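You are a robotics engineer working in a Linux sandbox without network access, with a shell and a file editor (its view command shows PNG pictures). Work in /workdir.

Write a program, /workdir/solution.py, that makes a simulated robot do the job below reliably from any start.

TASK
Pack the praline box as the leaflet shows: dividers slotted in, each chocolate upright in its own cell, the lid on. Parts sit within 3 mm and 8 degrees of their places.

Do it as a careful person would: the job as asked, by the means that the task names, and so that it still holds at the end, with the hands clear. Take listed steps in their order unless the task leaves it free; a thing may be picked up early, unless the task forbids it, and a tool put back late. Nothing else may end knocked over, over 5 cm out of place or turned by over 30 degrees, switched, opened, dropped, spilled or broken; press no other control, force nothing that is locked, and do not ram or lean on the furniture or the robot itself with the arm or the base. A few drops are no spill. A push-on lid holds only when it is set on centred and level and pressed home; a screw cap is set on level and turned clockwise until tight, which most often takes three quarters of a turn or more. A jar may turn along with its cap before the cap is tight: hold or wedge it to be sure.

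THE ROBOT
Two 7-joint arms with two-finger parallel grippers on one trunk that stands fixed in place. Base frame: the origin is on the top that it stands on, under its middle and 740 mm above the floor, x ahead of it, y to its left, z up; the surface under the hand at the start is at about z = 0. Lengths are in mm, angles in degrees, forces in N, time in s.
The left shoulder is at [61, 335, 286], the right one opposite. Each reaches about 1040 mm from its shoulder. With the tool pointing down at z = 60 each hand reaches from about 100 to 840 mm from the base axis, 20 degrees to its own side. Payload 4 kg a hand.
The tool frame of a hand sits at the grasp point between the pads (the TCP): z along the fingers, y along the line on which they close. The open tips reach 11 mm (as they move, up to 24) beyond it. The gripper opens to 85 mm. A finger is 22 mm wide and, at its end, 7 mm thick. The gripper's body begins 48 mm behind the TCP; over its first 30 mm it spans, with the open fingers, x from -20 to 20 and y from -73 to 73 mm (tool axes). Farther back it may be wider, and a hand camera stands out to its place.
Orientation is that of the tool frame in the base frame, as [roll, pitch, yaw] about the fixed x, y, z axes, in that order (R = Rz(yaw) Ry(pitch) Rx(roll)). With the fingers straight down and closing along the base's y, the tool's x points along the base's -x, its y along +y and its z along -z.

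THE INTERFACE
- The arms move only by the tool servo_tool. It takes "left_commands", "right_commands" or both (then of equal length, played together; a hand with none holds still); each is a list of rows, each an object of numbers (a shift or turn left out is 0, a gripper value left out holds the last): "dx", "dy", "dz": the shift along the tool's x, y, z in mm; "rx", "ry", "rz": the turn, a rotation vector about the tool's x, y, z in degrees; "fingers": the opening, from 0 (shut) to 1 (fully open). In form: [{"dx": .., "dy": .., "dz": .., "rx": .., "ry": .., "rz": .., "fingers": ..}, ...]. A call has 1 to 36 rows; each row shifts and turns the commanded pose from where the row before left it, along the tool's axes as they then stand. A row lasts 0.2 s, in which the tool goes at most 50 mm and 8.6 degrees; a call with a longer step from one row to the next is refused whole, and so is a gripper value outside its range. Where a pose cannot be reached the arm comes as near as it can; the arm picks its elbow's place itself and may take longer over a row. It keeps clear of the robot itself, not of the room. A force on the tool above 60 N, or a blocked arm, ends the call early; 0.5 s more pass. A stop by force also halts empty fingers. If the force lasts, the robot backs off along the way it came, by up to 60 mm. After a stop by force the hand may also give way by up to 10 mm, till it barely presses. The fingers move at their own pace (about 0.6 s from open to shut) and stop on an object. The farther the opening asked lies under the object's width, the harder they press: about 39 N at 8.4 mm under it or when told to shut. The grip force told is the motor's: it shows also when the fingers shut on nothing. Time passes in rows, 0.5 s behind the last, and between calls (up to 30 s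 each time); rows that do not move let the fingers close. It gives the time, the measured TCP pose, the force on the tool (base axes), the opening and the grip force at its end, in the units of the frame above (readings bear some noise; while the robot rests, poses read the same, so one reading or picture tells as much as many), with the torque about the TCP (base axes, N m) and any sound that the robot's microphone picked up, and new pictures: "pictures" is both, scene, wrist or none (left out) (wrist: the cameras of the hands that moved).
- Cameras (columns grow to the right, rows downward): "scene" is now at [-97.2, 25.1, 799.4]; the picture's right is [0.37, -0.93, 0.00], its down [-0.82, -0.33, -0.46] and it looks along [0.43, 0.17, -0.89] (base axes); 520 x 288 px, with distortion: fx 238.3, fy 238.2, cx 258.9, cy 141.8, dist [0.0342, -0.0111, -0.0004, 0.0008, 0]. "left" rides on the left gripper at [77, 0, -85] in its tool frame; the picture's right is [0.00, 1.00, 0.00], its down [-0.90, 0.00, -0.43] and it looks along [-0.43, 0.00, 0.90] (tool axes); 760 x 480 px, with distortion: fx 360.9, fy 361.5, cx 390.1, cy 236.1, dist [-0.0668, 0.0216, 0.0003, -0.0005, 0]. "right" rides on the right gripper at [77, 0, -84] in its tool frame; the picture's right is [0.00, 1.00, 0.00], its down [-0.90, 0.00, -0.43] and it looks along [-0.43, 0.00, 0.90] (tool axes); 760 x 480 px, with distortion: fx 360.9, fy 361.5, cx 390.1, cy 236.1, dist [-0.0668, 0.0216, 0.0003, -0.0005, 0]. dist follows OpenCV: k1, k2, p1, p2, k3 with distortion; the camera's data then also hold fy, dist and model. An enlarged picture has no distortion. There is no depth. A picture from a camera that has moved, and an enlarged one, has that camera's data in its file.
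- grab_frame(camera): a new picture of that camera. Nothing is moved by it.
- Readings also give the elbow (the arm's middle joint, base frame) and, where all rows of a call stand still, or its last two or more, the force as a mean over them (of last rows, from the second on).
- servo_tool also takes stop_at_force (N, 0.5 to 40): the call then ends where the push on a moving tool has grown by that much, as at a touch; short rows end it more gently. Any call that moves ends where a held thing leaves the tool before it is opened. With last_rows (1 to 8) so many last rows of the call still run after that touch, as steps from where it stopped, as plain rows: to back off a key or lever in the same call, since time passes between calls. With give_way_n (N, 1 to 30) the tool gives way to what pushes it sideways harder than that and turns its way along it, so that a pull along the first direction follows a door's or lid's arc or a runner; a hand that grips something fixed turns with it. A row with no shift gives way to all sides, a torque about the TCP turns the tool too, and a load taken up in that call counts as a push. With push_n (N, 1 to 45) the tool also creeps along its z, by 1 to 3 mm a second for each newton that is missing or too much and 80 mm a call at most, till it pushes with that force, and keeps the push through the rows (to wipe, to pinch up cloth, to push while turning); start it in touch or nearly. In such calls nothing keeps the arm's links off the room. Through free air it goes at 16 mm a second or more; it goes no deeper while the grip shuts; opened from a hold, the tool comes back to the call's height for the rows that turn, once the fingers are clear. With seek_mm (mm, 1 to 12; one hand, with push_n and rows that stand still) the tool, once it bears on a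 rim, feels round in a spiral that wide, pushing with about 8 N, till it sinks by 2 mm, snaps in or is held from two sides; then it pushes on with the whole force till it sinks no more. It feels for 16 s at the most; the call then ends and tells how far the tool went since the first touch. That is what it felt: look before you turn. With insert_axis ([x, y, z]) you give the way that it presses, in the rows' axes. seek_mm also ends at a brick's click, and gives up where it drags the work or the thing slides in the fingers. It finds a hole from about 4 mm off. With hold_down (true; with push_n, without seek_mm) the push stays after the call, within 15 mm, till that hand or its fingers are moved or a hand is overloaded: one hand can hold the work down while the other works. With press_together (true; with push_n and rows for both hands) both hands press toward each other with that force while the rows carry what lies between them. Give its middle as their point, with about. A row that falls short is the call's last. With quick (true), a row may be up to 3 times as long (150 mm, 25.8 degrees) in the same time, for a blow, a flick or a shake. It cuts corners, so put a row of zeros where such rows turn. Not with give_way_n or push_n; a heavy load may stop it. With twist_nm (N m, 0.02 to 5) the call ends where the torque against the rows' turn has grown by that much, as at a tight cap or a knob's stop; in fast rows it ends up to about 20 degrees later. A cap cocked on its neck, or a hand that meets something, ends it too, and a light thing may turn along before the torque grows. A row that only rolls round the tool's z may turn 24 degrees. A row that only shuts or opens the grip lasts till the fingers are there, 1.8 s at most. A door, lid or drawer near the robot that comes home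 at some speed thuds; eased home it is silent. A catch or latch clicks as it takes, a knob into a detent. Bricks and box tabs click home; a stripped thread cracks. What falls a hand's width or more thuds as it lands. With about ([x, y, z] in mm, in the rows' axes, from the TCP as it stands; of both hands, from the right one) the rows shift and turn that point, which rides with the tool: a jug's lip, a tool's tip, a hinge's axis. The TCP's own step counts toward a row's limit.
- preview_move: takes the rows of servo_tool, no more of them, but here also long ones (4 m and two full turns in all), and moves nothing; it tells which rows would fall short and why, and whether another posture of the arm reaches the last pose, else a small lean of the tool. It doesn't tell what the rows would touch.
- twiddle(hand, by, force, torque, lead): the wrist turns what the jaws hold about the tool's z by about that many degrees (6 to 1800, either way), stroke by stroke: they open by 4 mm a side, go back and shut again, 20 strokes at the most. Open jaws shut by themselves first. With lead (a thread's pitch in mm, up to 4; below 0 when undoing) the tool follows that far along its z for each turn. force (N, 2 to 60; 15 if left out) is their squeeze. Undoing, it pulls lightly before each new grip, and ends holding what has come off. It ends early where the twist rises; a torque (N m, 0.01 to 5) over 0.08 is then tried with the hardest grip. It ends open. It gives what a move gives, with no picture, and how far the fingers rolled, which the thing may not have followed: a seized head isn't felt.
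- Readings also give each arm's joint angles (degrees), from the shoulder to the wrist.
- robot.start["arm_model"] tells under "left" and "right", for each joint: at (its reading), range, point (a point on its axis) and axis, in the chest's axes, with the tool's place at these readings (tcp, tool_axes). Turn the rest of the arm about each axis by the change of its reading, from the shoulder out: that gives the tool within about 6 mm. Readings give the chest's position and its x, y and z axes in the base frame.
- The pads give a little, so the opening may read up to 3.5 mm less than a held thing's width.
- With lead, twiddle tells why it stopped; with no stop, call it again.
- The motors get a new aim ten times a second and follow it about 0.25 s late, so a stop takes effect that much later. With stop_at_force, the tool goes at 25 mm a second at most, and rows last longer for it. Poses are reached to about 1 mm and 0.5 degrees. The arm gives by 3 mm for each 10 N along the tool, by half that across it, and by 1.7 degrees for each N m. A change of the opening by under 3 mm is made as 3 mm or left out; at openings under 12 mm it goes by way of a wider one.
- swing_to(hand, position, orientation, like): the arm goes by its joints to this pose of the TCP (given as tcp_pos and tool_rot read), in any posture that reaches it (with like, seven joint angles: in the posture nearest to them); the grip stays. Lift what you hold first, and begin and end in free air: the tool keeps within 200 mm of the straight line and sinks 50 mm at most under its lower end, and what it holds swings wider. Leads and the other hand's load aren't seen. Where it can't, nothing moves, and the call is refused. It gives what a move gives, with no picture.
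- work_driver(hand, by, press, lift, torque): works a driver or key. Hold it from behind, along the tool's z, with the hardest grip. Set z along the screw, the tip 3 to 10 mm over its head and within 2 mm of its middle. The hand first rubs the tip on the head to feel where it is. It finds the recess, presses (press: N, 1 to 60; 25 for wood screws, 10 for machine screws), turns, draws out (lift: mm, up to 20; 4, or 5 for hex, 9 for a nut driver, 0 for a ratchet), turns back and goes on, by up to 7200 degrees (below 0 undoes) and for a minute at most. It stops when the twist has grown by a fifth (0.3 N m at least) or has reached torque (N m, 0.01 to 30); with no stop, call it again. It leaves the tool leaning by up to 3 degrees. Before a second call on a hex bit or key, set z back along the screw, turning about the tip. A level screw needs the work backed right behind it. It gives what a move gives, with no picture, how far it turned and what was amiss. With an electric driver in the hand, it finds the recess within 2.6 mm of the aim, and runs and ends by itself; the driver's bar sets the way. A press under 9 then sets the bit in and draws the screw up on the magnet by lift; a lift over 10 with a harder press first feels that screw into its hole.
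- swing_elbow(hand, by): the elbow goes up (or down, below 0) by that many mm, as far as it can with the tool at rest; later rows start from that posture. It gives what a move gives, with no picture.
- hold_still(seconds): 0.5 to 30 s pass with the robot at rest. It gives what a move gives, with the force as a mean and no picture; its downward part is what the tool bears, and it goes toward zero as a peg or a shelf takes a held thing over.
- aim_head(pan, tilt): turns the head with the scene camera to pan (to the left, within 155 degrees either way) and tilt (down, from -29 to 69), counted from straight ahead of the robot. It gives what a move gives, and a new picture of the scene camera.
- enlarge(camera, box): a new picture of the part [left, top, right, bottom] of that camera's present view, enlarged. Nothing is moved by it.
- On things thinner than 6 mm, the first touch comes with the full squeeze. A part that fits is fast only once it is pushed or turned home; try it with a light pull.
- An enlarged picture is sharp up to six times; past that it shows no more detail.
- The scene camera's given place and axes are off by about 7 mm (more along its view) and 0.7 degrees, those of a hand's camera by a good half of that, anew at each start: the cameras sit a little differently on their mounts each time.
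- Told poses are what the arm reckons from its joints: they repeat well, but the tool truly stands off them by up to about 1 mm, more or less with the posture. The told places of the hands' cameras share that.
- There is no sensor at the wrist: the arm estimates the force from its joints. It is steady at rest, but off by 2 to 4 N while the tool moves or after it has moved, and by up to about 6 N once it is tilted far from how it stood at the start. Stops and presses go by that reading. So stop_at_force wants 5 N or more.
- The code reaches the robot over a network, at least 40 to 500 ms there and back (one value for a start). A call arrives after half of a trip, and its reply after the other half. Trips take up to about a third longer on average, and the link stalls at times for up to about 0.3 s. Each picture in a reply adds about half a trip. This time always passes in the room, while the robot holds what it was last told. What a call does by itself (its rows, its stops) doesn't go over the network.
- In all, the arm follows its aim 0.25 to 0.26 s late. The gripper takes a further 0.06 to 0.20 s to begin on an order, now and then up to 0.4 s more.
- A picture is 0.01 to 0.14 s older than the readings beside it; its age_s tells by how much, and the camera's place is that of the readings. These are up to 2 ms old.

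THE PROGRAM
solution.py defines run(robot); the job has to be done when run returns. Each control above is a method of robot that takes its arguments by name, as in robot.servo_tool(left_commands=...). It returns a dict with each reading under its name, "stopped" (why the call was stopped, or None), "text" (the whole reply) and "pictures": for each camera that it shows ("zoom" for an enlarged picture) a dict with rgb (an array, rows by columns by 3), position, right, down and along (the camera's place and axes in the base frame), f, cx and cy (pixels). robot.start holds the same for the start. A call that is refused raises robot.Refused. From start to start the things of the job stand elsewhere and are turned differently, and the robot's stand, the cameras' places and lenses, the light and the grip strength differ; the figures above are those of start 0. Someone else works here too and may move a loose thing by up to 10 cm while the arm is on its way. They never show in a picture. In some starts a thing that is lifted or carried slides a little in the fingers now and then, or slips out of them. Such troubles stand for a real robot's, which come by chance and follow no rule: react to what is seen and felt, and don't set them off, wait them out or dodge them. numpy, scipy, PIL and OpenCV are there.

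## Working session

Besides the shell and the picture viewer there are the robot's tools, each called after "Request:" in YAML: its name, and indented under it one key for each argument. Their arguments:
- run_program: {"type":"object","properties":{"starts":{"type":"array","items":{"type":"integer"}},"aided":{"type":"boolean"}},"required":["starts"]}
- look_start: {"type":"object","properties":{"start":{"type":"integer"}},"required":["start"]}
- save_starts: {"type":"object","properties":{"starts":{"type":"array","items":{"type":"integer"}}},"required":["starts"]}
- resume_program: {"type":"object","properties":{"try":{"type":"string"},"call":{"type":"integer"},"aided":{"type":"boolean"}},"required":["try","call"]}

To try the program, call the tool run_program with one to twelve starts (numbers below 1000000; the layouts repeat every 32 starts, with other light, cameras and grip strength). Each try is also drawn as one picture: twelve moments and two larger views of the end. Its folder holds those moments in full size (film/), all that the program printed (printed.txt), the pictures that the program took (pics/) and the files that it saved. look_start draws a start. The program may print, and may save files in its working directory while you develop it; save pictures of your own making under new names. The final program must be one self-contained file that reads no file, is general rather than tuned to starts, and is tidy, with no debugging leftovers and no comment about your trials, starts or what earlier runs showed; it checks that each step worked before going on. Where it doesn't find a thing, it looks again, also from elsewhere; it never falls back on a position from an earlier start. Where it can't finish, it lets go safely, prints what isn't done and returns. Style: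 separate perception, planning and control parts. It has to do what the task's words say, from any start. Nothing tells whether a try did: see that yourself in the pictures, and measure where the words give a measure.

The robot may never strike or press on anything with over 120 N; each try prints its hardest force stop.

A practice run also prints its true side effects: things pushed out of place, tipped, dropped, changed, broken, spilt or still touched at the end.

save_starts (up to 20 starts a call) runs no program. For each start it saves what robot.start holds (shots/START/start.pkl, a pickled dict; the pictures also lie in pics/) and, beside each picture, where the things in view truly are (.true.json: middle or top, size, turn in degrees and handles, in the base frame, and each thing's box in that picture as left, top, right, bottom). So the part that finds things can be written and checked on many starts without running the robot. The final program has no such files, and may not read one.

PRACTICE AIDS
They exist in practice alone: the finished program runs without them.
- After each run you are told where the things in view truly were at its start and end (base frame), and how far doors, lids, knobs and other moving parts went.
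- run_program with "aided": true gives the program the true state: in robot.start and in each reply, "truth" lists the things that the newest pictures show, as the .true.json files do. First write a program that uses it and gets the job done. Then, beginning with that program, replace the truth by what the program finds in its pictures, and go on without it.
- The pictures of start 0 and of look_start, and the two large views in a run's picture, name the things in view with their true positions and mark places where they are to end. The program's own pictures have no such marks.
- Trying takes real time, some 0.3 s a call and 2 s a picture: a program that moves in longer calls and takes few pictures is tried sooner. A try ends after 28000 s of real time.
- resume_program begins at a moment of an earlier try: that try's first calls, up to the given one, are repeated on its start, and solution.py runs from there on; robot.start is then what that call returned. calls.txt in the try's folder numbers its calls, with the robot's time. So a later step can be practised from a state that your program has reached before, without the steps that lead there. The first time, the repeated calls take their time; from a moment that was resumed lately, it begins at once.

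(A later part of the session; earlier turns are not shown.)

```bash
cd /workdir; cat src/b3_parts.py src/b4_sight.py
```

```text
def disc(diameter):
    size = 2 * int(diameter / 2) + 1
    return cv2.getStructuringElement(cv2.MORPH_ELLIPSE, (size, size))


def patches(mask, points):
    """For each connected patch of a chart's mask: its pixels, its least rectangle as a frame, and its sides."""
    count, labels, stats, _ = cv2.connectedComponentsWithStats(mask.astype(np.uint8))
    for label in range(1, count):
        if stats[label, cv2.CC_STAT_AREA] < 40:
            continue
        inside = labels == label
        (x, y), (length, width), yaw = cv2.minAreaRect(points[inside][:, :2].astype(np.float32))
        if width > length:
            length, width, yaw = width, length, yaw + 90
        yield inside, Frame.flat(x, y, 0.0, wrap(yaw, 180)), length, width


def standing_out(colours, step):
    """Where a chart differs from its wider surroundings."""
    background = cv2.medianBlur(np.clip(colours, 0, 255).astype(np.uint8), 2 * int(30 / step) + 1)
    ratio = np.log((colours + 8) / (background + 8.0))
    return (np.ptp(ratio, axis=2) > 0.3) | (ratio.mean(axis=2) < -0.36)


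def dark_lines(colours, step):
    """Where a chart has thin lines darker than both their sides."""
    grey = cv2.GaussianBlur(colours.mean(axis=2), (0, 0), 0.4 / step)
    return grey < 0.87 * cv2.morphologyEx(grey, cv2.MORPH_CLOSE, disc(4.5 / step))


def teal_squares(view, height):
    """Rough frames of teal things as large as the box, each with the teal share of its middle."""
    points, colours, seen = view.table_chart(height, 1.5)
    teal = colour_classes(colours)["teal"] & seen
    for _, frame, length, width in patches(cv2.morphologyEx(teal.astype(np.uint8), cv2.MORPH_CLOSE, disc(15)), points):
        if 125 < width and length < 205:
            middle = np.abs(frame.into(points)[..., :2]).max(axis=2) < 55
            yield frame, teal[middle].mean()


def find_box(view, walls=4):
    """The open box, if the picture shows so many of its walls."""
    def support(box):
        return sorted(match_walls(view, box, 2.5, [(axis, sign)]).support(box)
                      for axis in (0, 1) for sign in (1, -1))[4 - walls]

    fits = [fit_box(view, frame.nudged([0, 0, 0, 0, 0, quarter]), (20, 8, 4, 2.5), LEVEL_AT_ANY_HEIGHT, 0.02)[0]
            for frame, teal in teal_squares(view, RIM_Z - 8) if teal < 0.25 for quarter in (0, 90)]
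    box = max(fits, key=support, default=None)
    if box is not None and support(box) > 0.5 and abs(box.origin[2]) < 30:
        return Frame.flat(*box.origin[:2], 0.0, wrap(box.yaw, 180))
    return None


def lid_edges(view, lid):
    """The lid's outline, and the borders of the ribbons where the bow does not hide them."""
    camera, lines = lid.into(view.camera.origin), []
    for axis in (0, 1):
        for sign in (1, -1):
            normal, tangent = sign * np.eye(3)[axis], np.eye(3)[1 - axis]
            height = 0.0 if camera @ normal > LID_HALF[axis] else LID_HEIGHT
            for side in (tangent, -tangent):
                edge = normal * LID_HALF[axis] + height * UP
                lines.append((edge + 14 * side, edge + (LID_HALF[1 - axis] - 5) * side, normal))
                border = normal * RIBBON_WIDTH / 2 + LID_HEIGHT * UP
                lines.append((border + (38, 18)[axis] * side, border + (LID_HALF[1 - axis] - 4) * side, -normal))
    return Edges.along(lines, 4.0)


def match_lid(view, lid, reach):
    return EdgeMatch(view, lid, lid_edges(view, lid), reach, REDDER, leaves_teal, bias=0.2)


def fit_lid(view, guess, reaches=(14, 6, 2.5), freedoms=LEVEL):
    return fit_frame(guess, lambda lid, reach: [match_lid(view, lid, reach)], reaches, freedoms)


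def fit_loose_lid(view, guess, reaches=(24, 10, 4, 2.5)):
    """The lid at any height, and level unless the picture shows a clear tilt."""
    level, support = fit_lid(view, guess, reaches, LEVEL_AT_ANY_HEIGHT)
    tilted, tilted_support = fit_lid(view, level, (6, 4, 2.5), FREE)
    return (tilted, tilted_support) if level.gap(tilted)[1] > 2.5 and tilted_support > support else (level, support)


def fit_held_lid(view, guess):
    """The lid in the fingers, where it may have slid down or tilted."""
    guesses = [guess.raised(-slide) for slide in np.arange(-4, 17, 1.5)]
    guesses.sort(key=lambda lid: -match_lid(view, lid, 4).support(lid, 3.0))
    return max((fit_loose_lid(view, lid, (6, 4, 2.5)) for lid in guesses[:3]), key=lambda fit: fit[1])


def lid_corners(lid):
    return lid.out([[*((LID_HALF + 1) * (x, y)), z] for x in (-1, 1) for y in (-1, 1) for z in (0, LID_HEIGHT)])


def find_lid(view):
    """The lid with its open side down."""
    fits = [fit_loose_lid(view, frame.nudged([0, 0, BOARD_Z, 0, 0, quarter]))
            for frame, teal in teal_squares(view, BOARD_Z + LID_HEIGHT - 4) if teal > 0.4 for quarter in (0, 90)]
    lid, support = max(fits, key=lambda fit: fit[1], default=(None, 0))
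    return lid if support > 0.55 and -20 < lid.origin[2] < RIM_Z + 20 else None


def leaves_warm(before, after):
    return before[..., 0] > 1.25 * before[..., 2] + 6


def strip_edges(view, strip, kind, sunk):
    """A strip's sides and its two ends; its lowest millimetres may be sunk out of sight."""
    camera = strip.into(view.camera.origin)
    half = np.array([STRIP_LENGTH[kind], STRIP_THICKNESS]) / 2
    lines = []
    for axis, span in ((1, half[0] - 3), (0, 0.3)):
        for sign in (1, -1):
            normal, tangent = sign * np.eye(3)[axis], np.eye(3)[1 - axis]
            middle = normal * half[axis] + (sunk if camera @ normal > half[axis] else STRIP_HEIGHT) * UP
            lines.append((middle - span * tangent, middle + span * tangent, normal))
    return Edges.along(lines[:2], 3.0), Edges.along(lines[2:3], 0.3), Edges.along(lines[3:], 0.3)


def end_shifts(view, strip, ends, reach, mix, plausible):
    """How far along its length each end of a strip lies from the model's, where the picture shows it."""
    shifts = []
    for edges in ends:
        match = EdgeMatch(view, strip, edges, reach, mix, plausible)
        here, ahead = match.misfit(strip), match.misfit(strip.nudged([1, 0, 0, 0, 0, 0]))
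        shifts.append(float(np.median(here / (here - ahead))) if match.found.mean() > 0.7 else None)
    return shifts


def fit_standing_strip(view, guess, kind):
    """A strip in its groove, found by its colour; or None."""
    def edges(strip):
        return strip_edges(view, strip, kind, BOARD_Z - GROOVE_Z)

    def sides(strip, reach):
        return [EdgeMatch(view, strip, edges(strip)[0], reach, BLUE_OVER_RED, leaves_warm)]

    strip, _ = fit_frame(guess, sides, (20, 6, 4), (1, 5))
    shifts = [shift for shift in end_shifts(view, strip, edges(strip)[1:], 32, BLUE_OVER_RED, leaves_warm)
              if shift is not None]
    if not shifts or np.ptp(shifts) > 5:
        return None
    strip = strip.nudged([np.mean(shifts), 0, 0, 0, 0, 0])
    return strip if sides(strip, 4)[0].support(strip, 2.0) > 0.6 else None


def fit_held_strip(view, guess, kind):
    """A strip in the fingers, seen edge on and fitted sideways only; or None."""
    def sides(strip, reach):
        return [EdgeMatch(view, strip, strip_edges(view, strip, kind, 0.0)[0], reach, BLUE + BLUE_OVER_RED, leaves_warm)]

    strip, support = fit_frame(guess, sides, (8, 3, 2.5), (1, 5))
    return strip if support > 0.35 else None


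def fit_held_ends(view, strip, kind):
    """The held strip, moved along itself as its nearer end shows, and lowered if both ends show that it has slid."""
    camera = strip.into(view.camera.origin)
    slopes = (np.array([0.5, -0.5]) * STRIP_LENGTH[kind] - camera[0]) / (camera[2] - STRIP_HEIGHT)
    shifts = end_shifts(view, strip, strip_edges(view, strip, kind, 0.0)[1:], 24, BLUE + BLUE_OVER_RED, leaves_warm)
    (near_slope, near), (far_slope, far) = sorted(zip(slopes, shifts), key=lambda end: abs(end[0]))
    DBG.say("   ends", near, far)  # DBG
    if near is None:
        return strip
    lift = 0.0 if far is None else (far - near) / (far_slope - near_slope)
    lift = lift if lift < -1.5 else 0.0
    return strip.nudged([near - lift * near_slope, 0, lift, 0, 0, 0])


def find_strips(view):
    """Kind, rough frame and apparent width of each strip that lies whole in the picture."""
    step = 1.0
    points, colours, seen = view.table_chart(BOARD_Z + 6, step)
    classes = colour_classes(colours)
    marked = (standing_out(colours, step) | classes["gold"]) & seen & ~classes["teal"]
    cut_off = cv2.dilate((~seen).astype(np.uint8), disc(5)) > 0
    found = []
    for inside, frame, length, width in patches(cv2.morphologyEx(marked.astype(np.uint8), cv2.MORPH_CLOSE, disc(9)), points):
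        red, green, blue = colours[inside].T
        warm = red - blue > 0.15 * red + 3
        kind = "long" if np.sum((green - blue)[warm]) > 0.5 * np.sum((red - blue)[warm]) else "short"
        vivid = classes["gold" if kind == "long" else "brown"][inside].sum() > 0.25 * warm.sum()
        if (warm.sum() * step ** 2 > 200 and -6 < length - STRIP_LENGTH[kind] < 18 and width < (28 if vivid else 10)
                and not cut_off[inside].any()):
            found.append((kind, frame.raised(GROOVE_Z), width))
    return found


def praline_edges(view, praline, kind):
    sight = np.array([0, 0, 11.0]) - praline.into(view.camera.origin)
    sight /= np.linalg.norm(sight)
    first = np.cross(sight, np.eye(3)[np.argmin(np.abs(sight))])
    first /= np.linalg.norm(first)
    angles = np.radians(np.arange(0, 360, 7.5))[:, None]
    outward = np.cos(angles) * first + np.sin(angles) * np.cross(sight, first)
    level = np.linalg.norm(outward[:, :2], axis=1, keepdims=True) + 1e-9
    profile = np.array(PROFILES[kind])
    radius, height = profile[np.argmax(level * profile[:, 0] + outward[:, 2:] * profile[:, 1], axis=1)].T
    return Edges(np.c_[outward[:, :2] / level * radius[:, None], height], np.cross(sight, outward), outward)


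def snap_praline(view, guess, kind, radius):
    """The place near the guess where the picture darkens most across the whole outline."""
    edges = praline_edges(view, guess, kind)
    pixels = view.project(guess.out(edges.points))
    normals = view.project(guess.out(edges.points + 0.5 * edges.outward)) - pixels
    normals /= np.linalg.norm(normals, axis=1, keepdims=True)
    steps = np.linspace(-radius, radius, 33)
    shifts = np.array([(x, y, 0.0) for x in steps for y in steps])
    middle = guess.out(11 * UP)
    moved = pixels + (view.project(middle + shifts) - view.project(middle))[:, None]
    (inner, seen), (outer, _) = view.sample(moved - 0.8 * normals), view.sample(moved + 1.6 * normals)
    contrast = np.clip(np.log((outer[..., 2] + 8) / (inner[..., 2] + 8)), 0, 0.3) * seen
    return guess.shifted(shifts[np.argmax(contrast.sum(axis=1))])


def fit_praline(view, guess, kind, radius=8.0):
    def match(praline, reach):
        return [EdgeMatch(view, praline, praline_edges(view, praline, kind), reach, BLUE)]

    return fit_frame(snap_praline(view, guess, kind, radius), match, (2.5, 2.0), (0, 1))


def praline_kind(view, praline):
    """What the colours in the middle of a praline say that it is."""
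    points, colours, seen = view.chart(praline.raised(19), 24, 24, 0.5)
    radius = np.linalg.norm(points - praline.raised(19).origin, axis=2)
    inside, around = radius < 11, (radius > 20) & (radius < 24)
    if seen[inside].mean() < 0.9:
        return None
    classes = colour_classes(colours)
    share = {name: mask[inside].mean() for name, mask in classes.items()}
    if classes["teal"][around].mean() > 0.35:
        return None
    for kind, colour in (("cherry", "red"), ("pistachio", "green"), ("foil", "gold")):
        if share[colour] > 0.3:
            return kind
    if 0.04 < share["nut"] < 0.45 and share["cream"] < 0.3:
        return "hazelnut"
    stripes = dark_lines(colours, 0.5)[radius < 7].mean()
    return "white" if share["cream"] > 0.35 and stripes > 0.08 else None


def is_bare(view, cell):
    """Whether the plain floor shows in the middle of a cell."""
    _, colours, seen = view.chart(cell, 11, 11, 0.5)
    grey = cv2.GaussianBlur(colours.mean(axis=2), (0, 0), 1.0)
    return bool(seen.all() and np.abs(cv2.Laplacian(grey, cv2.CV_32F, ksize=5)).max() < 4 * grey.mean())


def find_pralines(view, height=TRAY_Z):
    """Kind, frame and support of each praline in the picture, taken to stand at this height."""
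    step = 1.0
    points, colours, seen = view.table_chart(height + 15, step)
    marked = (standing_out(colours, step) | dark_lines(colours, step)) & seen
    marked = cv2.morphologyEx(marked.astype(np.uint8), cv2.MORPH_CLOSE, disc(11))
    ring = disc(57).astype(np.float32) - np.pad(disc(45), 6)
    score = (cv2.filter2D(marked.astype(np.float32), -1, disc(27) / disc(27).sum())
             - cv2.filter2D(marked.astype(np.float32), -1, ring / ring.sum()))
    found = []
    for _ in range(24):
        peak = np.unravel_index(np.argmax(score), score.shape)
        if score[peak] < 0.3:
            break
        cv2.circle(score, (int(peak[1]), int(peak[0])), int(26 / step), 0, -1)
        praline = snap_praline(view, Frame([*points[peak][:2], height]), "cherry", 5.0)
        kind = praline_kind(view, praline)
        if kind:
            praline, support = fit_praline(view, praline, kind, 3.0)
            if support > 0.45:
                found.append((kind, praline, support))
    return found


def refit(view, guess, kind):
    """A part that stands about where it is guessed, measured from close by; or None."""
    if kind in STRIP_LENGTH:
        return fit_standing_strip(view, guess, kind)
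    if kind == "lid":
        lid, support = fit_loose_lid(view, guess)
        return lid if support > 0.6 else None
    praline, support = fit_praline(view, guess, kind, 12.0)
    return praline if support > 0.5 and praline_kind(view, praline) == kind else None


class Sightings:
    """The loose parts as last seen: kind, frame and how steeply the camera looked at them."""

    def __init__(self):
        self.parts = []

    def of(self, kind):
        return [frame for name, frame, _ in self.parts if name == kind]

    def forget(self, frame, within=14):
        self.parts = [part for part in self.parts if np.linalg.norm(part[1].origin - frame.origin) > within]

    def update(self, view, box):
        def steepness(frame):
            sight = view.camera.origin - frame.origin
            return sight[2] / np.linalg.norm(sight)

        def in_plain_view(kind, frame):
            reach = 20 if kind in PROFILES else 85
            points = frame.out([[reach * x, (reach if kind == "lid" else 20) * y, 18] for x in (-1, 0, 1) for y in (-1, 1)])
            return steepness(frame) > 0.85 and view.sample(view.project(points)[None])[1].all()

        lid = find_lid(view)
        seen = [(kind, frame) for kind, frame, _ in find_strips(view) + find_pralines(view)]
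        seen = [(kind, frame) for kind, frame in seen if steepness(frame) > 0.7 and on_table(frame)
                and not any(covers(square, frame) for square in (box, lid) if square is not None)]
        seen += [("lid", lid)] if lid is not None else []
        kept = [part for part in self.parts if not in_plain_view(*part[:2])]
        for kind, frame in seen:
            same = [part for part in kept if part[0] == kind and np.linalg.norm(part[1].origin - frame.origin) < 18]
            if all(steepness(frame) > steep - 0.05 for _, _, steep in same):
                kept = [part for part in kept if part not in same] + [(kind, frame, steepness(frame))]
        self.parts = kept


def on_table(frame):
    return -20 < frame.origin[0] < 580 and abs(frame.origin[1]) < 830


def covers(square, frame):
    """Whether a frame lies within the box or the lid."""
    return bool(np.all(np.abs(square.into(frame.origin)[:2]) < LID_HALF + 3))
```

```bash
cd /workdir; cat src/b5_stray.py src/c_arm.py
```

```text
class Silhouette:
    """Where a picture has the colour of one kind of strip."""

    def __init__(self, view, kind):
        self.mask = colour_classes(cv2.GaussianBlur(view.rgb, (0, 0), 0.7))["gold" if kind == "long" else "brown"]
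        self.view = copy.copy(view)
        self.view.rgb = np.dstack([100 * self.mask, 100 * cv2.dilate(self.mask.astype(np.uint8), disc(3)),
                                   np.zeros_like(self.mask)]).astype(np.float32)

    def votes(self, points):
        """For an array of points: 1 where they have the colour, -1 where not, 0 where they are out of sight."""
        colours, seen = self.view.sample(self.view.project(points))
        return np.where(colours[..., 1] > 50, 1, -1) * seen

    def overlap(self, middle, half):
        """Pixels of a bar about this frame that have the colour, less those that do not."""
        corners = self.view.project(middle.out(half * list(product((1, -1), repeat=3))))
        covered = np.zeros_like(self.view.free)
        cv2.fillConvexPoly(covered, cv2.convexHull(np.round(corners * 8).astype(np.int32)), 1, shift=3)
        inside = self.mask[(covered & self.view.free) > 0]
        return 2 * int(inside.sum()) - inside.size

    def match(self, middle, half, reach):
        """The outline of a bar about this frame, matched to the border of the colour."""
        camera, lines = middle.into(self.view.camera.origin), []
        for along, first, second in ((0, 1, 2), (1, 2, 0), (2, 0, 1)):
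            for signs in product((1, -1), repeat=2):
                normals = np.eye(3)[[first, second]] * np.array(signs)[:, None]
                if np.sum(normals @ camera > half[[first, second]]) == 1:
                    centre, span = normals.sum(axis=0) * half, 0.85 * np.eye(3)[along] * half
                    lines.append((centre - span, centre + span, normals.sum(axis=0)))
        return self.border(middle, lines, reach)

    def border(self, frame, lines, reach):
        return EdgeMatch(self.view, frame, Edges.along(lines, 3.0), reach, np.array([-1.0, 0, 0]))


def strip_lift(views, seat, kind):
    """How far the higher half of a strip stands over its seat, from pictures on both its sides; inf if not there."""
    lifts = {1: [], -1: []}
    for view in views:
        silhouette, side = Silhouette(view, kind), np.sign(seat.into(view.camera.origin)[1]) * np.eye(3)[1]
        for end, (outward, height) in product(lifts, ((side, 0.0), (-side, STRIP_HEIGHT))):
            edge = outward * STRIP_THICKNESS / 2 + height * UP
            match = silhouette.border(seat, [(edge + [12 * end, 0, 0], edge + [60 * end, 0, 0], outward)], 7)
            here, higher = match.misfit(seat), match.misfit(seat.raised(1))
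            lifts[end].append(np.median(here / (here - higher)) if match.found.mean() > 0.3 else np.inf)
    DBG.say("   lifts", np.array(lifts[1]), np.array(lifts[-1]))  # DBG
    return max(np.median(values) for values in lifts.values()) if views else np.inf


def likeliest_bar(points, length, random):
    """The middle and direction of a bar of this length that takes in most points, and which points these are."""
    def members(centre, way):
        along = (points - centre) @ way
        near = np.sum((points - centre) ** 2, axis=1) - along ** 2 < 10 ** 2
        return near & (np.abs(along - np.median(along[near])) < length / 2 + 12), along

    def worth(bar):
        inside, along = members(*bar)
        return np.minimum(np.bincount(((along[inside] - along[inside].min()) // 6).astype(int)), 25).sum()

    pairs = [(start, end - start) for start, end in points[random.integers(len(points), size=(400, 2))]]
    bars = [(start, span / np.linalg.norm(span)) for start, span in pairs if 40 < np.linalg.norm(span) < length]
    if not bars:
        return None
    centre, way = max(bars, key=worth)
    for _ in range(2):
        inside, _ = members(centre, way)
        centre = points[inside].mean(axis=0)
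        way = np.linalg.svd(points[inside] - centre, full_matrices=False)[2][0]
    inside, along = members(centre, way)
    return centre + way * np.mean(np.percentile(along[inside], [1, 99])), way, inside


def fit_bar(silhouettes, centre, way, kind):
    """The frame about a strip's middle that suits the pictures best, with its overlap and its support."""
    def fit(roll, sunk):
        def overlap(frame):
            return sum(silhouette.overlap(frame, half) for silhouette in silhouettes)

        def matches(frame, reach):
            return [silhouette.match(frame, half, reach) for silhouette in silhouettes]

        half = np.array([STRIP_LENGTH[kind], STRIP_THICKNESS, STRIP_HEIGHT - sunk]) / 2
        freedoms = UNROLLED if sunk else FREE
        middle = fit_frame(level.nudged([0, 0, 0, roll, 0, 0]), matches, (14, 8, 4), freedoms)[0]
        middle = max((middle.nudged([along, 0, 0, 0, 0, 0]) for along in range(-36, 37, 3)), key=overlap)
        middle = fit_frame(middle, matches, (4, 2.5), freedoms)[0]
        support = np.median([match.support(middle, 1.5) for match in matches(middle, 2.5)])
        return middle.nudged([0, 0, -sunk / 2, 0, 0, 0]), overlap(middle), support

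    level = Frame(centre, about_z(bearing(way)) @ about_y(-np.degrees(np.arcsin(way[2]))))
    fits = [fit(roll, 0.0) for roll in (0, 45, 90, 135)] + [fit(0, BOARD_Z - GROOVE_Z)]
    return max(fits, key=lambda result: result[1])


def notch_side(silhouettes, middle, kind):
    """1 or -1 as the notches open toward the frame's z or away from it; 0 if the pictures do not show it."""
    pitch = PITCH[1] if kind == "long" else PITCH[0]
    points = middle.out([[(end * pitch / 2 + x, 0, side * z) for end in (1, -1) for x in np.arange(-4, 4.1, 0.5)
                          for z in (4, 5.5, 7)] for side in (1, -1)])
    gaps = 0
    for silhouette in silhouettes:
        sight = middle.into(silhouette.view.camera.origin)
        if abs(sight[1]) > 0.6 * np.linalg.norm(sight):
            colours, seen = silhouette.view.sample(silhouette.view.project(points))
            gaps += np.diff(np.sum((colours[..., 0] < 50) * seen, axis=1))[0]
    return -np.sign(gaps) if abs(gaps) > 12 else 0


def squared_up(middle):
    """The frame of a strip that nearly lies flat or stands on edge, rolled to do so exactly."""
    roll = wrap(np.degrees(np.arctan2(middle.axes[2, 1], middle.axes[2, 2])), 90)
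    return middle.nudged([0, 0, 0, -roll, 0, 0]) if abs(roll) < 14 else middle


def ribbons(lid):
    """The lid's ribbons as the flat strips that they look like."""
    return [(lid @ Frame.flat(0, 0, LID_HEIGHT - 1, yaw)).nudged([0, STRIP_HEIGHT / 2, 0, 90, 0, 0]) for yaw in (0, 90)]


def near_strip(strip, kind, points, margin):
    half = np.array([STRIP_LENGTH[kind], STRIP_THICKNESS, STRIP_HEIGHT]) / 2
    return np.all(np.abs(strip.into(points) - half * UP) < half + margin, axis=-1)


def find_strips_anyhow(views, place, kind, known=()):
    """The strips of a kind round a place besides the known ones, however they lie, from pictures on all sides."""
    silhouettes = [Silhouette(view, kind) for view in views]
    x, y, z = np.meshgrid(np.arange(-150, 151, 2.0), np.arange(-150, 151, 2.0), np.arange(1, 100, 2.0), indexing="ij")
    points = np.stack([x + place[0], y + place[1], z], -1).reshape(len(x), -1, 3)
    votes = np.array([silhouette.votes(points) for silhouette in silhouettes])
    points = points[(np.sum(votes > 0, axis=0) >= 3) & (votes.sum(axis=0) >= 2)]
    for strip in known:
        points = points[~near_strip(strip, kind, points, 3.0)]
    random, fits = np.random.default_rng(0), []
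    for _ in range(5):
        bar = likeliest_bar(points, STRIP_LENGTH[kind], random) if len(points) > 150 else None
        if bar is None:
            break
        middle, overlap, support = fit_bar(silhouettes, *bar[:2], kind)
        top = notch_side(silhouettes, middle, kind) * (1 if kind == "long" else -1)
        turned = (middle.axes[2, 2] if abs(middle.axes[2, 2]) > 0.9 or not top else top) < 0
        strip = squared_up(middle.nudged([0, 0, 0, 180 * turned, 0, 0])).nudged([0, 0, -STRIP_HEIGHT / 2, 0, 0, 0])
        DBG.say("   bar", len(points), bar[2].sum(), fr(middle), overlap, support, top)  # DBG
        points = points[~bar[2] & ~near_strip(strip, kind, points, 5.0)]
        if support > 0.45:
            fits.append((overlap, strip))
    strips = list(known)
    for _, strip in sorted(fits, key=lambda fit: -fit[0]):
        probes = strip.out([[along, 0, STRIP_HEIGHT / 2] for along in (-25, 25)])
        if not any(near_strip(other, kind, probes, 3.0).all() for other in strips):
            strips.append(strip)
    return strips[len(known):]


def in_groove(strip):
    return abs(strip.origin[2] - GROOVE_Z) < 2.5 and strip.axes[2, 2] > np.cos(np.radians(3))
UPPER_ARM, FOREARM, WRIST_TO_TCP = 420.8, 314.3, 309.5
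COLUMN_RADIUS = 52.0
HAND_SPHERES = np.array([
    [0, 45, -62, 28], [0, -45, -62, 28], [0, 0, -100, 48], [-35, 0, -95, 28],
    [72, 20, -100, 26], [72, -20, -100, 26], [0, 0, -165, 48], [0, 0, -235, 48], [0, 0, -310, 50]], float)


def distance_to_segment(points, start, end):
    along = end - start
    share = np.clip((points - start) @ along / (along @ along), 0, 1)
    return np.linalg.norm(points - start - share[:, None] * along, axis=1)


class ArmModel:
    """One arm with its elbow straight up: joint angles, reach and clearance for a tool pose."""

    def __init__(self, start, side):
        chest = Frame(start["chest position"], np.array(start["chest axes"]).T)
        feet = {name: chest.out(arm["point"][0]) * [1, 1, 0] for name, arm in start["arm_model"].items()}
        self.sign = 1.0 if side == "left" else -1.0
        self.shoulder = feet[side] + chest.origin[2] * UP
        self.columns = [(foot, foot + 330 * UP, COLUMN_RADIUS + 8) for foot in feet.values()]
        self.columns += [(foot + 350 * UP, foot + 520 * UP, 85.0) for name, foot in feet.items() if name != side]
        self.columns.append((np.array([-35.0, 0, 0]), np.array([-35.0, 0, 800]), 35.0))
        self.keep_out = None
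        self.load = np.zeros((0, 4))
        self.missed = []

    def wrist(self, pose):
        """Azimuth and radius of the wrist about the shoulder, and its height over it."""
        offset = pose.out([0, 0, -WRIST_TO_TCP]) - self.shoulder
        return bearing(offset), np.hypot(offset[0], offset[1]), offset[2]

    def joints(self, pose):
        azimuth, radius, height = self.wrist(pose)
        cosine = (radius ** 2 + height ** 2 - UPPER_ARM ** 2 - FOREARM ** 2) / (2 * UPPER_ARM * FOREARM)
        bend = np.arccos(np.clip(cosine, -1, 1))
        lift = np.arctan2(radius, height) - np.arctan2(FOREARM * np.sin(bend), UPPER_ARM + FOREARM * np.cos(bend))
        bend, lift = np.degrees([bend, lift])
        hand = (about_z(azimuth) @ about_y(lift + bend)).T @ pose.axes @ about_z(180)
        twist, roll = self.sign * bearing(hand[:, 2]), self.sign * bearing([-hand[2, 0], hand[2, 1]])
        nod = np.degrees(np.arccos(np.clip(hand[2, 2], -1, 1)))
        if nod < 12:
            twist, roll = 0.0, wrap(twist + roll)
        return np.array([-self.sign * azimuth, lift, 0.0, bend, twist, nod, roll])

    def clearance(self, pose, joints):
        """Least gap from the hand and its load to the robot's columns, its own upper arm and the keep-out."""
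        spheres = np.vstack([HAND_SPHERES, self.load])
        centres, radii = pose.out(spheres[:, :3]), spheres[:, 3]
        elbow = self.shoulder + about_z(-self.sign * joints[0]) @ about_y(joints[1]) @ (UPPER_ARM * UP)
        gaps = [distance_to_segment(centres, start, end) - radii - radius
                for start, end, radius in self.columns + [(self.shoulder, elbow, COLUMN_RADIUS)]]
        if self.keep_out is not None:
            gaps.append(self.keep_out(centres) - radii)
        return min(np.min(gap) for gap in gaps)

    def strain(self, pose):
        """0 for an easy pose, growing toward the limits; 1 or more counts as out of reach."""
        joints = self.joints(pose)
        nearness = [(abs(joints[0]) - 120) / 40, (joints[3] - 132) / 11.5, (42 - joints[3]) / 24,
                    (abs(joints[4]) - 60) / 50, min((24 - joints[5]) / 19, 0.88), (joints[5] - 100) / 13,
                    (abs(joints[6]) - 148) / 20, (20 - self.clearance(pose, joints)) / 20]
        return max(0.0, *nearness) ** 2

    def setbacks_near(self, pose):
        """A cost for being like poses that have not worked out, whatever their height."""
        gaps = [pose.gap(other.raised(pose.origin[2] - other.origin[2])) for other in self.missed]
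        return sum(np.exp(-(distance / 20) ** 2 - (angle / 6) ** 2) + 0.5 * (distance < 90 and angle < 14)
                   for distance, angle in gaps)

    def arc(self, start, goal, bulge):
        """Poses round the shoulder from start to goal that keep the last joint off its stop."""
        def polar(pose):
            azimuth, radius, _ = self.wrist(pose)
            joints = self.joints(pose)
            roll = -self.sign * (joints[6] + joints[4] * np.cos(np.radians(joints[5])))
            return np.array([azimuth, radius, pose.tips[2], roll + wrap(pose.yaw - azimuth - roll), pose.lean])

        first, last = polar(start), polar(goal)
        change = last - first
        length = np.linalg.norm([np.radians(change[0]) * (max(first[1], last[1]) + abs(bulge)),
                                 abs(change[1]) + np.pi * abs(bulge), change[2]])
        count = int(max(length / 42, np.hypot(change[0] + change[3], change[4]) / 7.5, abs(change[3]) / 9)) + 1
        poses = []
        for share in np.arange(1, count) / count:
            azimuth, radius, height, yaw, lean = first + share * change
            radius += bulge * np.sin(np.pi * share)
            pose = tool_pose([0, 0, height], azimuth + yaw, lean)
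            shift = self.shoulder + about_z(azimuth)[:, 0] * radius - pose.out([0, 0, -WRIST_TO_TCP])
            poses.append(pose.shifted(shift * [1, 1, 0]))
        return poses + [goal]

    def route(self, start, goal, cruise):
        """Up to the cruising height of the fingertips, across on the easiest arc, and down to the goal."""
        best = None
        for extra in (0, 120, 260):
            ends = [pose.raised(max(0.0, cruise + extra - pose.tips[2])) for pose in (start, goal)]
            allowed = max(0.7, *(self.strain(pose) + 0.02 for pose in ends))
            for bulge in (0, 50, -50, 110, -110):
                poses = self.arc(*ends, bulge)
                worst = max(self.strain(pose) for pose in poses)
                if best is None or worst < best[0]:
                    best = (worst, [ends[0]] + poses + [goal])
                if worst <= min(allowed, 1.0):
                    return best[1]
        return best[1]
```

```bash
cd /workdir; cat src/d_plan.py src/e_hand.py
```

```text
CAMERA_IN_TOOL = np.array([77.0, 0.0, -85.0])
CLEAR_SIGHT = np.array([-0.276, 0.0, 0.961])   # from the camera, just past the fingertips
PRALINE_GRIP, PINCH_HEIGHT = 7.0, 20.0         # fingertips over a praline's foot
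DIAGONALS = (42, -42)                          # tool yaws that close along a cell's diagonals
LEANS = (0, 5, -5, 10, -10, 15, -15, 20, -20, 25, 30, 35, 40)


def leaflet_keep_out(box):
    """Distance to the space behind the box in which the leaflet leans back."""
    def distance(points):
        ahead, aside, height = points[:, 0] - box.origin[0], np.abs(points[:, 1] - box.origin[1]), points[:, 2]
        foot = 125 + 0.3 * np.maximum(aside - 200, 0)
        return np.maximum.reduce([0.95 * (foot - ahead) + 0.31 * height, height - 275, aside - 345])

    return distance


def viewing_pose(point, distance, yaw, lean):
    pose = tool_pose([0, 0, 0], yaw, lean)
    return pose.shifted(point - pose.out(CAMERA_IN_TOOL + distance * CLEAR_SIGHT))


def easiest_view(model, point, distance, yaws):
    poses = [viewing_pose(point, distance, yaw, lean) for yaw in yaws for lean in (14, 7, 0, -8, -16, 22)]
    return min(poses, key=lambda pose: model.strain(pose) + 0.004 * abs(pose.lean - 14))


def views_of(point, eye):
    """Tool poses with the camera at this offset from a point and the point in plain view, each with a cost."""
    options = []
    for yaw in range(0, 360, 30):
        ahead, _, height = eye @ about_z(yaw)
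        for change in (0, -5, 6, -10):
            pose = tool_pose([0, 0, 0], yaw, 14 - np.degrees(np.arctan2(ahead, height)) + change)
            options.append((pose.shifted(point + eye - pose.out(CAMERA_IN_TOOL)),
                            0.02 * abs(change) + 0.004 * abs(pose.lean - 10)))
    return options


def eyes_all_round():
    return [230 * UP] + [about_z(yaw) @ [110, 0, 210] for yaw in range(0, 360, 60)]


def calibration_poses(model, box):
    """Views of the box from all round, near and far, in the middle and at the sides of the picture."""
    middle = box.out(RIM_Z * UP)
    azimuth = bearing(middle - model.shoulder)
    return [easiest_view(model, middle + about_z(azimuth + yaw)[:, 1] * aside, distance, [azimuth + yaw])
            for yaw, distance, aside in ((-95, 175, 0), (-40, 260, 90), (-10, 260, -110), (10, 175, 0),
                                         (40, 260, 110), (95, 175, 0))]


def lookouts(model, low):
    """Poses from which this arm's half of the table is searched."""
    if low:
        spots = [(x, y, 180) for y in (90, 290, 490, 690) for x in (120, 250, 380)]
    else:
        spots = [(340, 190, 310), (170, 190, 310), (170, 550, 310), (340, 550, 310)]
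    poses = [min((tool_pose([x, model.sign * y, z], yaw, lean) for yaw in (0, 45, -45, 90, -90) for lean in (13, 0)),
                 key=lambda pose: model.strain(pose) + 0.002 * abs(pose.yaw) + 0.01 * (13 - pose.lean))
             for x, y, z in spots]
    return [pose for pose in poses if model.strain(pose) < 0.9]


def parking_pose(model):
    return tool_pose([200, model.sign * 660, 320], model.sign * 60)


def corner_drop(lean):
    """How far a leaning pad's corner lies under the middle of its tip."""
    return 11 * abs(np.sin(np.radians(lean)))


def strip_grips(kind):
    """Tool poses in a standing strip's frame, each with a cost; a short strip's keep clear of the long strips."""
    depth = BOARD_Z + 1.8 - GROOVE_Z
    return [(tool_pose([offset, 0, depth + corner_drop(lean)], 0, lean),
             0.012 * abs(lean - 4) + 0.012 * abs(offset) + 0.3 * (offset < 0))
            for lean in LEANS for offset in ((0, 15, -15, 30, -30, 40, -40, 49, -49) if kind == "long" else (0, 44, -44))]


def edge_grips(strip):
    """Tool poses in a fallen strip's frame that take it by its long edges from its upper side, each with a cost."""
    roll = 90 * np.sign(strip.axes[2, 1])
    return [(Frame([offset, 0, STRIP_HEIGHT / 2], turn([-roll, 0, 0])) @ tool_pose([0, 0, 0], yaw), 0.01 * abs(offset))
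            for offset in (0, 42, -42, 52, -52) for yaw in (0, 180)]


def praline_grips():
    return [(tool_pose([0, 0, PRALINE_GRIP + corner_drop(lean)], 0, lean), 0.02 * abs(lean)) for lean in LEANS]


def pinches(cell, yaw):
    """Tool poses in the box's frame that take a praline's cap along one of its cell's diagonals, each with a cost."""
    return [(cell_frame(cell) @ tool_pose([0, 0, PINCH_HEIGHT + 0.3 * corner_drop(lean)], yaw + flip, lean), 0.05 * abs(lean))
            for flip in (0, 180) for lean in (0, 5, -5, 10, -10)]


def lid_grips():
    return [(tool_pose([0, 0, LID_HEIGHT + 2.5 + corner_drop(lean)], 90, lean), 0.02 * abs(lean - 4))
            for lean in LEANS if abs(lean) <= 20]


def load_spheres(kind):
    """Spheres about the parts of a held thing that stand out from the hand, in its own frame."""
    if kind == "lid":
        return np.array([[x * 55, y * 60, 10, 30] for x in (-1, 1) for y in (-1, 1)], float)
    if kind in STRIP_LENGTH:
        return np.array([[x, 0, 9, 10] for x in (-68, -40, 40, 68)], float)
    return np.zeros((0, 4))


def slot_frame(kind, sign):
    """A seated strip's frame in the box's."""
    if kind == "long":
        return Frame.flat(sign * PITCH[0] / 2, 0, FLOOR_Z, 90)
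    return Frame.flat(0, sign * PITCH[1] / 2, FLOOR_Z, 0)


def strip_over(kind, along, aside, height, dip=0.0):
    """A strip's frame in its slot's, given by the lower corner of its end on the camera's side, which may dip."""
    corner = Frame([STRIP_LENGTH[kind] / 2, 0, 0])
    return corner @ Frame([along, aside, height - FLOOR_Z], about_y(dip)) @ corner.inverse()


def cell_frame(cell):
    return Frame([*(PITCH * cell), FLOOR_Z])


def cell_goals(cell):
    """A praline's frames in the box's with which the fingers, once opened, stay inside the walls."""
    outline = np.array([[x * half, y * reach, 0] for half, reach in ((11, 23), (4, 31)) for x in (-1, 1) for y in (-1, 1)])
    goals = [cell_frame(cell).nudged([0, 0, 0, 0, 0, yaw]) for yaw in (0, 25, 42, 65, 90, 115, 138, 155)]
    goals = [goal for goal in goals if np.all(np.abs(goal.out(outline)[:, :2]) < BOX_HALF - WALL - 1)]
    return turns(goals)


def turns(frames, step=180):
    """The frames, turned by every multiple of the step."""
    return [frame.nudged([0, 0, 0, 0, 0, yaw]) for frame in frames for yaw in range(0, 360, step)]


def way_out(pose):
    """The steepest direction in which the open fingers leave what stands between them."""
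    way = UP - pose.axes[2, 1] * pose.axes[:, 1]
    return way / np.linalg.norm(way)


def finger_points(opening):
    """Points on the fingers and their links, in the tool's frame."""
    section = [(0, 0), (4, 0), (7.5, 0), (0, 9), (11, 4), (15.5, 6), (0, 20), (8, 20), (16, 20), (0, 35), (18, 35)]
    return np.array([[x, side * (opening / 2 + out), TIP - back]
                     for x in np.linspace(-11, 11, 7) for out, back in section for side in (1, -1)])


class Obstacles:
    """Blocks that the fingers keep clear of: the table, the box, and parts given by kind and frame."""

    def __init__(self, box, parts):
        self.blocks = [(Frame([0, 0, -50]), [2000, 2000, 49]), (box, [*BOX_HALF, FLOOR_Z - 1])]
        for axis, sign in product((0, 1), (1, -1)):
            normal = np.eye(3)[axis]
            half = np.append(BOX_HALF, RIM_Z) * (1 - normal) + 3.5 * normal
            self.blocks.append((box @ Frame(sign * (BOX_HALF[axis] - 3.5) * normal), half))
        for kind, frame in parts:
            half = ([STRIP_LENGTH[kind] / 2, STRIP_THICKNESS / 2, STRIP_HEIGHT] if kind in STRIP_LENGTH
                    else [*LID_HALF, LID_HEIGHT] if kind == "lid" else [13.5, 13.5, 23])
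            self.blocks.append((frame, half))

    def cost(self, pose, opening):
        """The cost of going down to this pose: more for narrow gaps and low places, infinite where it cannot be."""
        if pose.axes[2, 2] > -np.cos(np.radians(52)):
            return np.inf
        points = np.vstack([pose.shifted(back * way_out(pose)).out(finger_points(opening)) for back in (0, 12, 24)])
        gap = min(np.linalg.norm(np.maximum(np.abs(frame.into(points)) - half, 0), axis=1).min()
                  for frame, half in self.blocks)
        return max(0.0, 1 - gap / 5) + 0.03 * max(0.0, BOARD_Z - pose.tips[2]) if gap > 0.3 else np.inf


class Transfer:
    """A way to carry a part: the arm, the tool's pose in the part's frame, and the part's goal."""

    def __init__(self, side, part, grip, goal, cost):
        self.side, self.part, self.grip, self.goal, self.cost = side, part, grip, goal, cost


class Handover:
    """One arm's transfer of a strip to a meeting, and the other's from there."""

    def __init__(self, give, take, meeting, cost):
        self.give, self.take, self.meeting, self.cost = give, take, meeting, cost


def effort(model, pose):
    """The cost of going down to this pose; infinite where the arm cannot."""
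    strain = max(model.strain(pose), model.strain(pose.raised(50)))
    return strain + model.setbacks_near(pose) if strain < 1 else np.inf


def cheapest(options):
    return min((option for option in options if np.isfinite(option.cost)), key=lambda option: option.cost, default=None)


def plan_transfer(models, side_costs, parts, grips, goals, box, hindrance):
    """The cheapest transfer of one of the parts to one of the goals in the box's frame, or None."""
    options = []
    for grip, grip_cost in grips:
        hindered = [(hindrance(part, part @ grip), part) for part in parts]
        for side, model in models.items():
            pick, part = min(((cost + effort(model, part @ grip), part) for cost, part in hindered), key=lambda pair: pair[0])
            if np.isfinite(pick):
                options += [Transfer(side, part, grip, goal,
                                     side_costs[side] + grip_cost + pick + effort(model, box @ goal @ grip))
                            for goal in goals]
    return cheapest(options)


def hands_gap(first, second):
    """The least gap between two hands at these poses, with their fingers a little open."""
    fingers = np.c_[finger_points(26)[::3], np.full(len(finger_points(26)[::3]), 4.0)]
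    spheres = np.vstack([HAND_SPHERES, fingers])
    distances = np.linalg.norm(first.out(spheres[:, :3])[:, None] - second.out(spheres[:, :3]), axis=2)
    return np.min(distances - spheres[:, 3] - spheres[:, 3:])


def meetings(taker):
    """A strip's frames between the arms, with its top edge tilted toward the arm that is to take it."""
    return turns([Frame([x, y, 170], about_z(yaw) @ turn([-45 * taker.sign, 0, 0]))
                  for x in (330, 400) for y in (-110, 0, 110) for yaw in (0, 30, -30)])


def plan_handover(models, strip, kind, slots, box, obstacles):
    """The cheapest handover that brings a flat strip to one of the slots, or None."""
    pairs = []
    for (giver, taker), part in product((("left", "right"), ("right", "left")), turns([strip])):
        picks = [Transfer(giver, part, grip, None, cost + effort(models[giver], part @ grip)
                          + obstacles.cost(part @ grip, EDGE_JAWS[0])) for grip, cost in edge_grips(part)]
        drops = [Transfer(taker, None, grip, slot, cost + effort(models[taker], box @ slot @ grip))
                 for grip, cost in strip_grips(kind) for slot in slots]
        pairs += [pair for pair in product(picks, drops) if np.isfinite(pair[0].cost + pair[1].cost)]
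    options = []
    for give, take in sorted(pairs, key=lambda pair: pair[0].cost + pair[1].cost):
        if hands_gap(give.grip, take.grip) > 4:
            for meeting in meetings(models[take.side]):
                poses = [(models[transfer.side], meeting @ transfer.grip) for transfer in (give, take)]
                if all(pose.axes[2, 2] < 0 for _, pose in poses):
                    cost = give.cost + take.cost + sum(effort(model, pose) + 0.005 * abs(pose.yaw) for model, pose in poses)
                    options.append(Handover(give, take, meeting, cost))
        if len(options) > 700:
            break
    return cheapest(options)
class Setback(Exception):
    """A step did not work out; it can be tried again."""


class Slipped(Setback):
    """The part has left the fingers."""


class Link:
    """The robot and its latest readings."""

    def __init__(self, robot):
        self.robot = robot
        self.readings = robot.start

    def call(self, name, **arguments):
        try:
            reply = getattr(self.robot, name)(**arguments)
        except self.robot.Refused as refusal:
            raise Setback(f"the robot refused: {refusal}") from refusal
        DBG.called(name, reply)  # DBG
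        self.readings = {**self.readings, **reply}
        return reply


class Hand:
    """Moves one arm and keeps track of the pose that it was last told."""

    def __init__(self, link, side, start):
        self.link, self.side = link, side
        self.model = ArmModel(start, side)
        self.aim = self.pose
        self.mount = np.zeros(6)
        self.gains = None
        self.hold = self.source = None
        self.least_width = self.full_squeeze = 0.0

    def read(self, name):
        return np.array(self.link.readings[f"{self.side}_{name}"], float)

    @property
    def pose(self):
        return Frame(self.read("tcp_pos"), Rotation.from_euler("xyz", self.read("tool_rot"), degrees=True).as_matrix())

    @property
    def width(self):
        return float(self.read("grip_width"))

    def feels_part(self):
        return self.width > self.least_width and self.read("grasp_force") > 2

    def rows_through(self, poses, step=48.0, angle=8.3):
        rows, here = [], self.aim
        for goal in poses:
            distance, rotation = here.gap(goal)
            if distance < 0.01 and rotation < 0.01 and len(poses) > 1:
                continue
            start, count = here, int(max(distance / step, rotation / angle) - 1e-6) + 1
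            for index in range(count):
                there = start.toward(goal, (index + 1) / count)
                change = [*here.into(there.origin), *turn_vector(here.axes.T @ there.axes)]
                rows.append((dict(zip(("dx", "dy", "dz", "rx", "ry", "rz"), map(float, change))), there))
                here = there
        return rows

    def play(self, commands, **options):
        reply = self.link.call("servo_tool", **{f"{self.side}_commands": commands}, **options)
        if self.hold is not None and (not self.feels_part() or "left the tool" in (reply["stopped"] or "")):
            self.aim = self.pose
            self.drop_load()
            DBG.say("SLIP", self.pose.tips, self.width, self.read("grasp_force"), reply["stopped"], len(commands))  # DBG
            raise Slipped("it slipped out of the fingers")
        return reply

    def is_at(self, goal):
        distance, rotation = goal.gap(self.pose)
        return distance < 1.5 and rotation < 1.0

    def follow(self, poses, step=48.0, opening=None):
        """Go through the poses; false if the hand was stopped or fell short."""
        rows = self.rows_through(poses, step)
        for first in range(0, len(rows), 36):
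            batch = rows[first:first + 36]
            commands, goal = [row for row, _ in batch], batch[-1][1]
            if opening is not None:
                commands[0]["fingers"] = opening / FULL_OPENING
            reply = self.play(commands)
            if not reply["stopped"] and not self.is_at(goal):
                DBG.say("lag", self.side, goal.gap(self.pose), [k for k in reply if "reach" in k])  # DBG
                reply = self.play([{"dx": 0.0}] * 3)
            if reply["stopped"] or goal.gap(self.pose)[0] > 5.5 or goal.gap(self.pose)[1] > 2.5:
                DBG.say("SHORT", self.side, goal.gap(self.pose), reply["stopped"], self.read("joint angles"), self.model.joints(goal))  # DBG
                self.aim = self.pose
                self.model.missed.append(goal)
                return False
            self.aim = goal.toward(self.pose, 0.1)
        return True

    def feel(self, goal, force=6.0, step=2.0):
        """Go straight toward the goal till something resists; true if it did."""
        start = self.aim
        line = goal.origin - start.origin
        step = max(step, np.linalg.norm(line) / 35)
        reply = self.play([row for row, _ in self.rows_through([goal], step)], stop_at_force=force)
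        share = (self.pose.origin - start.origin) @ line / (line @ line)
        self.aim = start.toward(goal, share) if reply["stopped"] else goal
        if self.aim.gap(self.pose)[0] > 4:
            self.aim = self.pose
        return bool(reply["stopped"])

    def move(self, goal, **options):
        return self.follow([goal], **options)

    def fingers(self, opening):
        self.play([{"fingers": min(opening / FULL_OPENING, 1.0)}])

    def gauge_grip(self):
        """Learn the gripper's strength by shutting it on nothing."""
        self.fingers(0)
        self.full_squeeze = float(self.read("grasp_force"))

    def opening_for(self, width, force):
        """The opening to ask so that a thing of this width is squeezed with about this force."""
        return width - 8.4 * force / max(self.full_squeeze, force)

    def grip(self, part, opening, least_width, spheres):
        """Close the fingers on a part that has this frame."""
        self.fingers(opening)
        self.least_width = least_width
        if not self.feels_part():
            self.model.missed.append(self.aim)
            raise Setback("the fingers closed on nothing")
        self.hold, self.source = self.pose.inverse() @ part, self.aim
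        self.model.load = np.c_[self.hold.out(spheres[:, :3]), spheres[:, 3]]

    def drop_load(self):
        self.hold, self.model.load = None, np.zeros((0, 4))

    def release(self, opening):
        self.drop_load()
        self.fingers(opening)

    def carrying(self, part):
        """The tool's pose that puts the held part at this frame."""
        return part @ self.hold.inverse()

    @property
    def part(self):
        return self.pose @ self.hold

    def rise(self, height, **options):
        """Go straight up till the fingertips are at least this high."""
        return self.move(self.aim.raised(max(0.0, height - self.aim.tips[2])), **options)

    def back_off(self, distance):
        return self.move(self.aim.nudged([0, 0, -distance, 0, 0, 0]), step=12)

    def swing(self, goal):
        """Go by the joints into the elbow-up posture at this pose."""
        try:
            self.link.call("swing_to", hand=self.side, position=goal.origin.tolist(),
                           orientation=Rotation.from_matrix(goal.axes).as_euler("xyz", degrees=True).tolist(),
                           like=self.model.joints(goal).tolist())
        except Setback:
            return False
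        self.aim = self.pose
        return self.aim.gap(goal)[0] < 10

    def raise_elbow(self):
        if abs(self.read("joint angles")[2]) > 35:
            self.link.call("swing_elbow", hand=self.side, by=400)
            self.aim = self.pose

    def travel(self, goal, cruise=80.0, opening=None):
        """Go up, across and down to the goal; false if the hand could not get there."""
        self.raise_elbow()
        if self.follow(self.model.route(self.aim, goal, cruise), opening=opening):
            return True
        if self.aim.gap(goal)[0] < 10 and self.move(goal):
            return True
        self.rise(200)
        return self.swing(goal.raised(max(0.0, 200 - goal.tips[2]))) and self.move(goal, opening=opening)

    def look(self):
        picture = self.link.call("grab_frame", camera=self.side)["pictures"][self.side]
        if self.gains is None:
            self.gains = white_gains(picture["rgb"])
        DBG.looked(self, picture)  # DBG
        return View(picture, self.pose, self.width, self.mount, self.gains)
```

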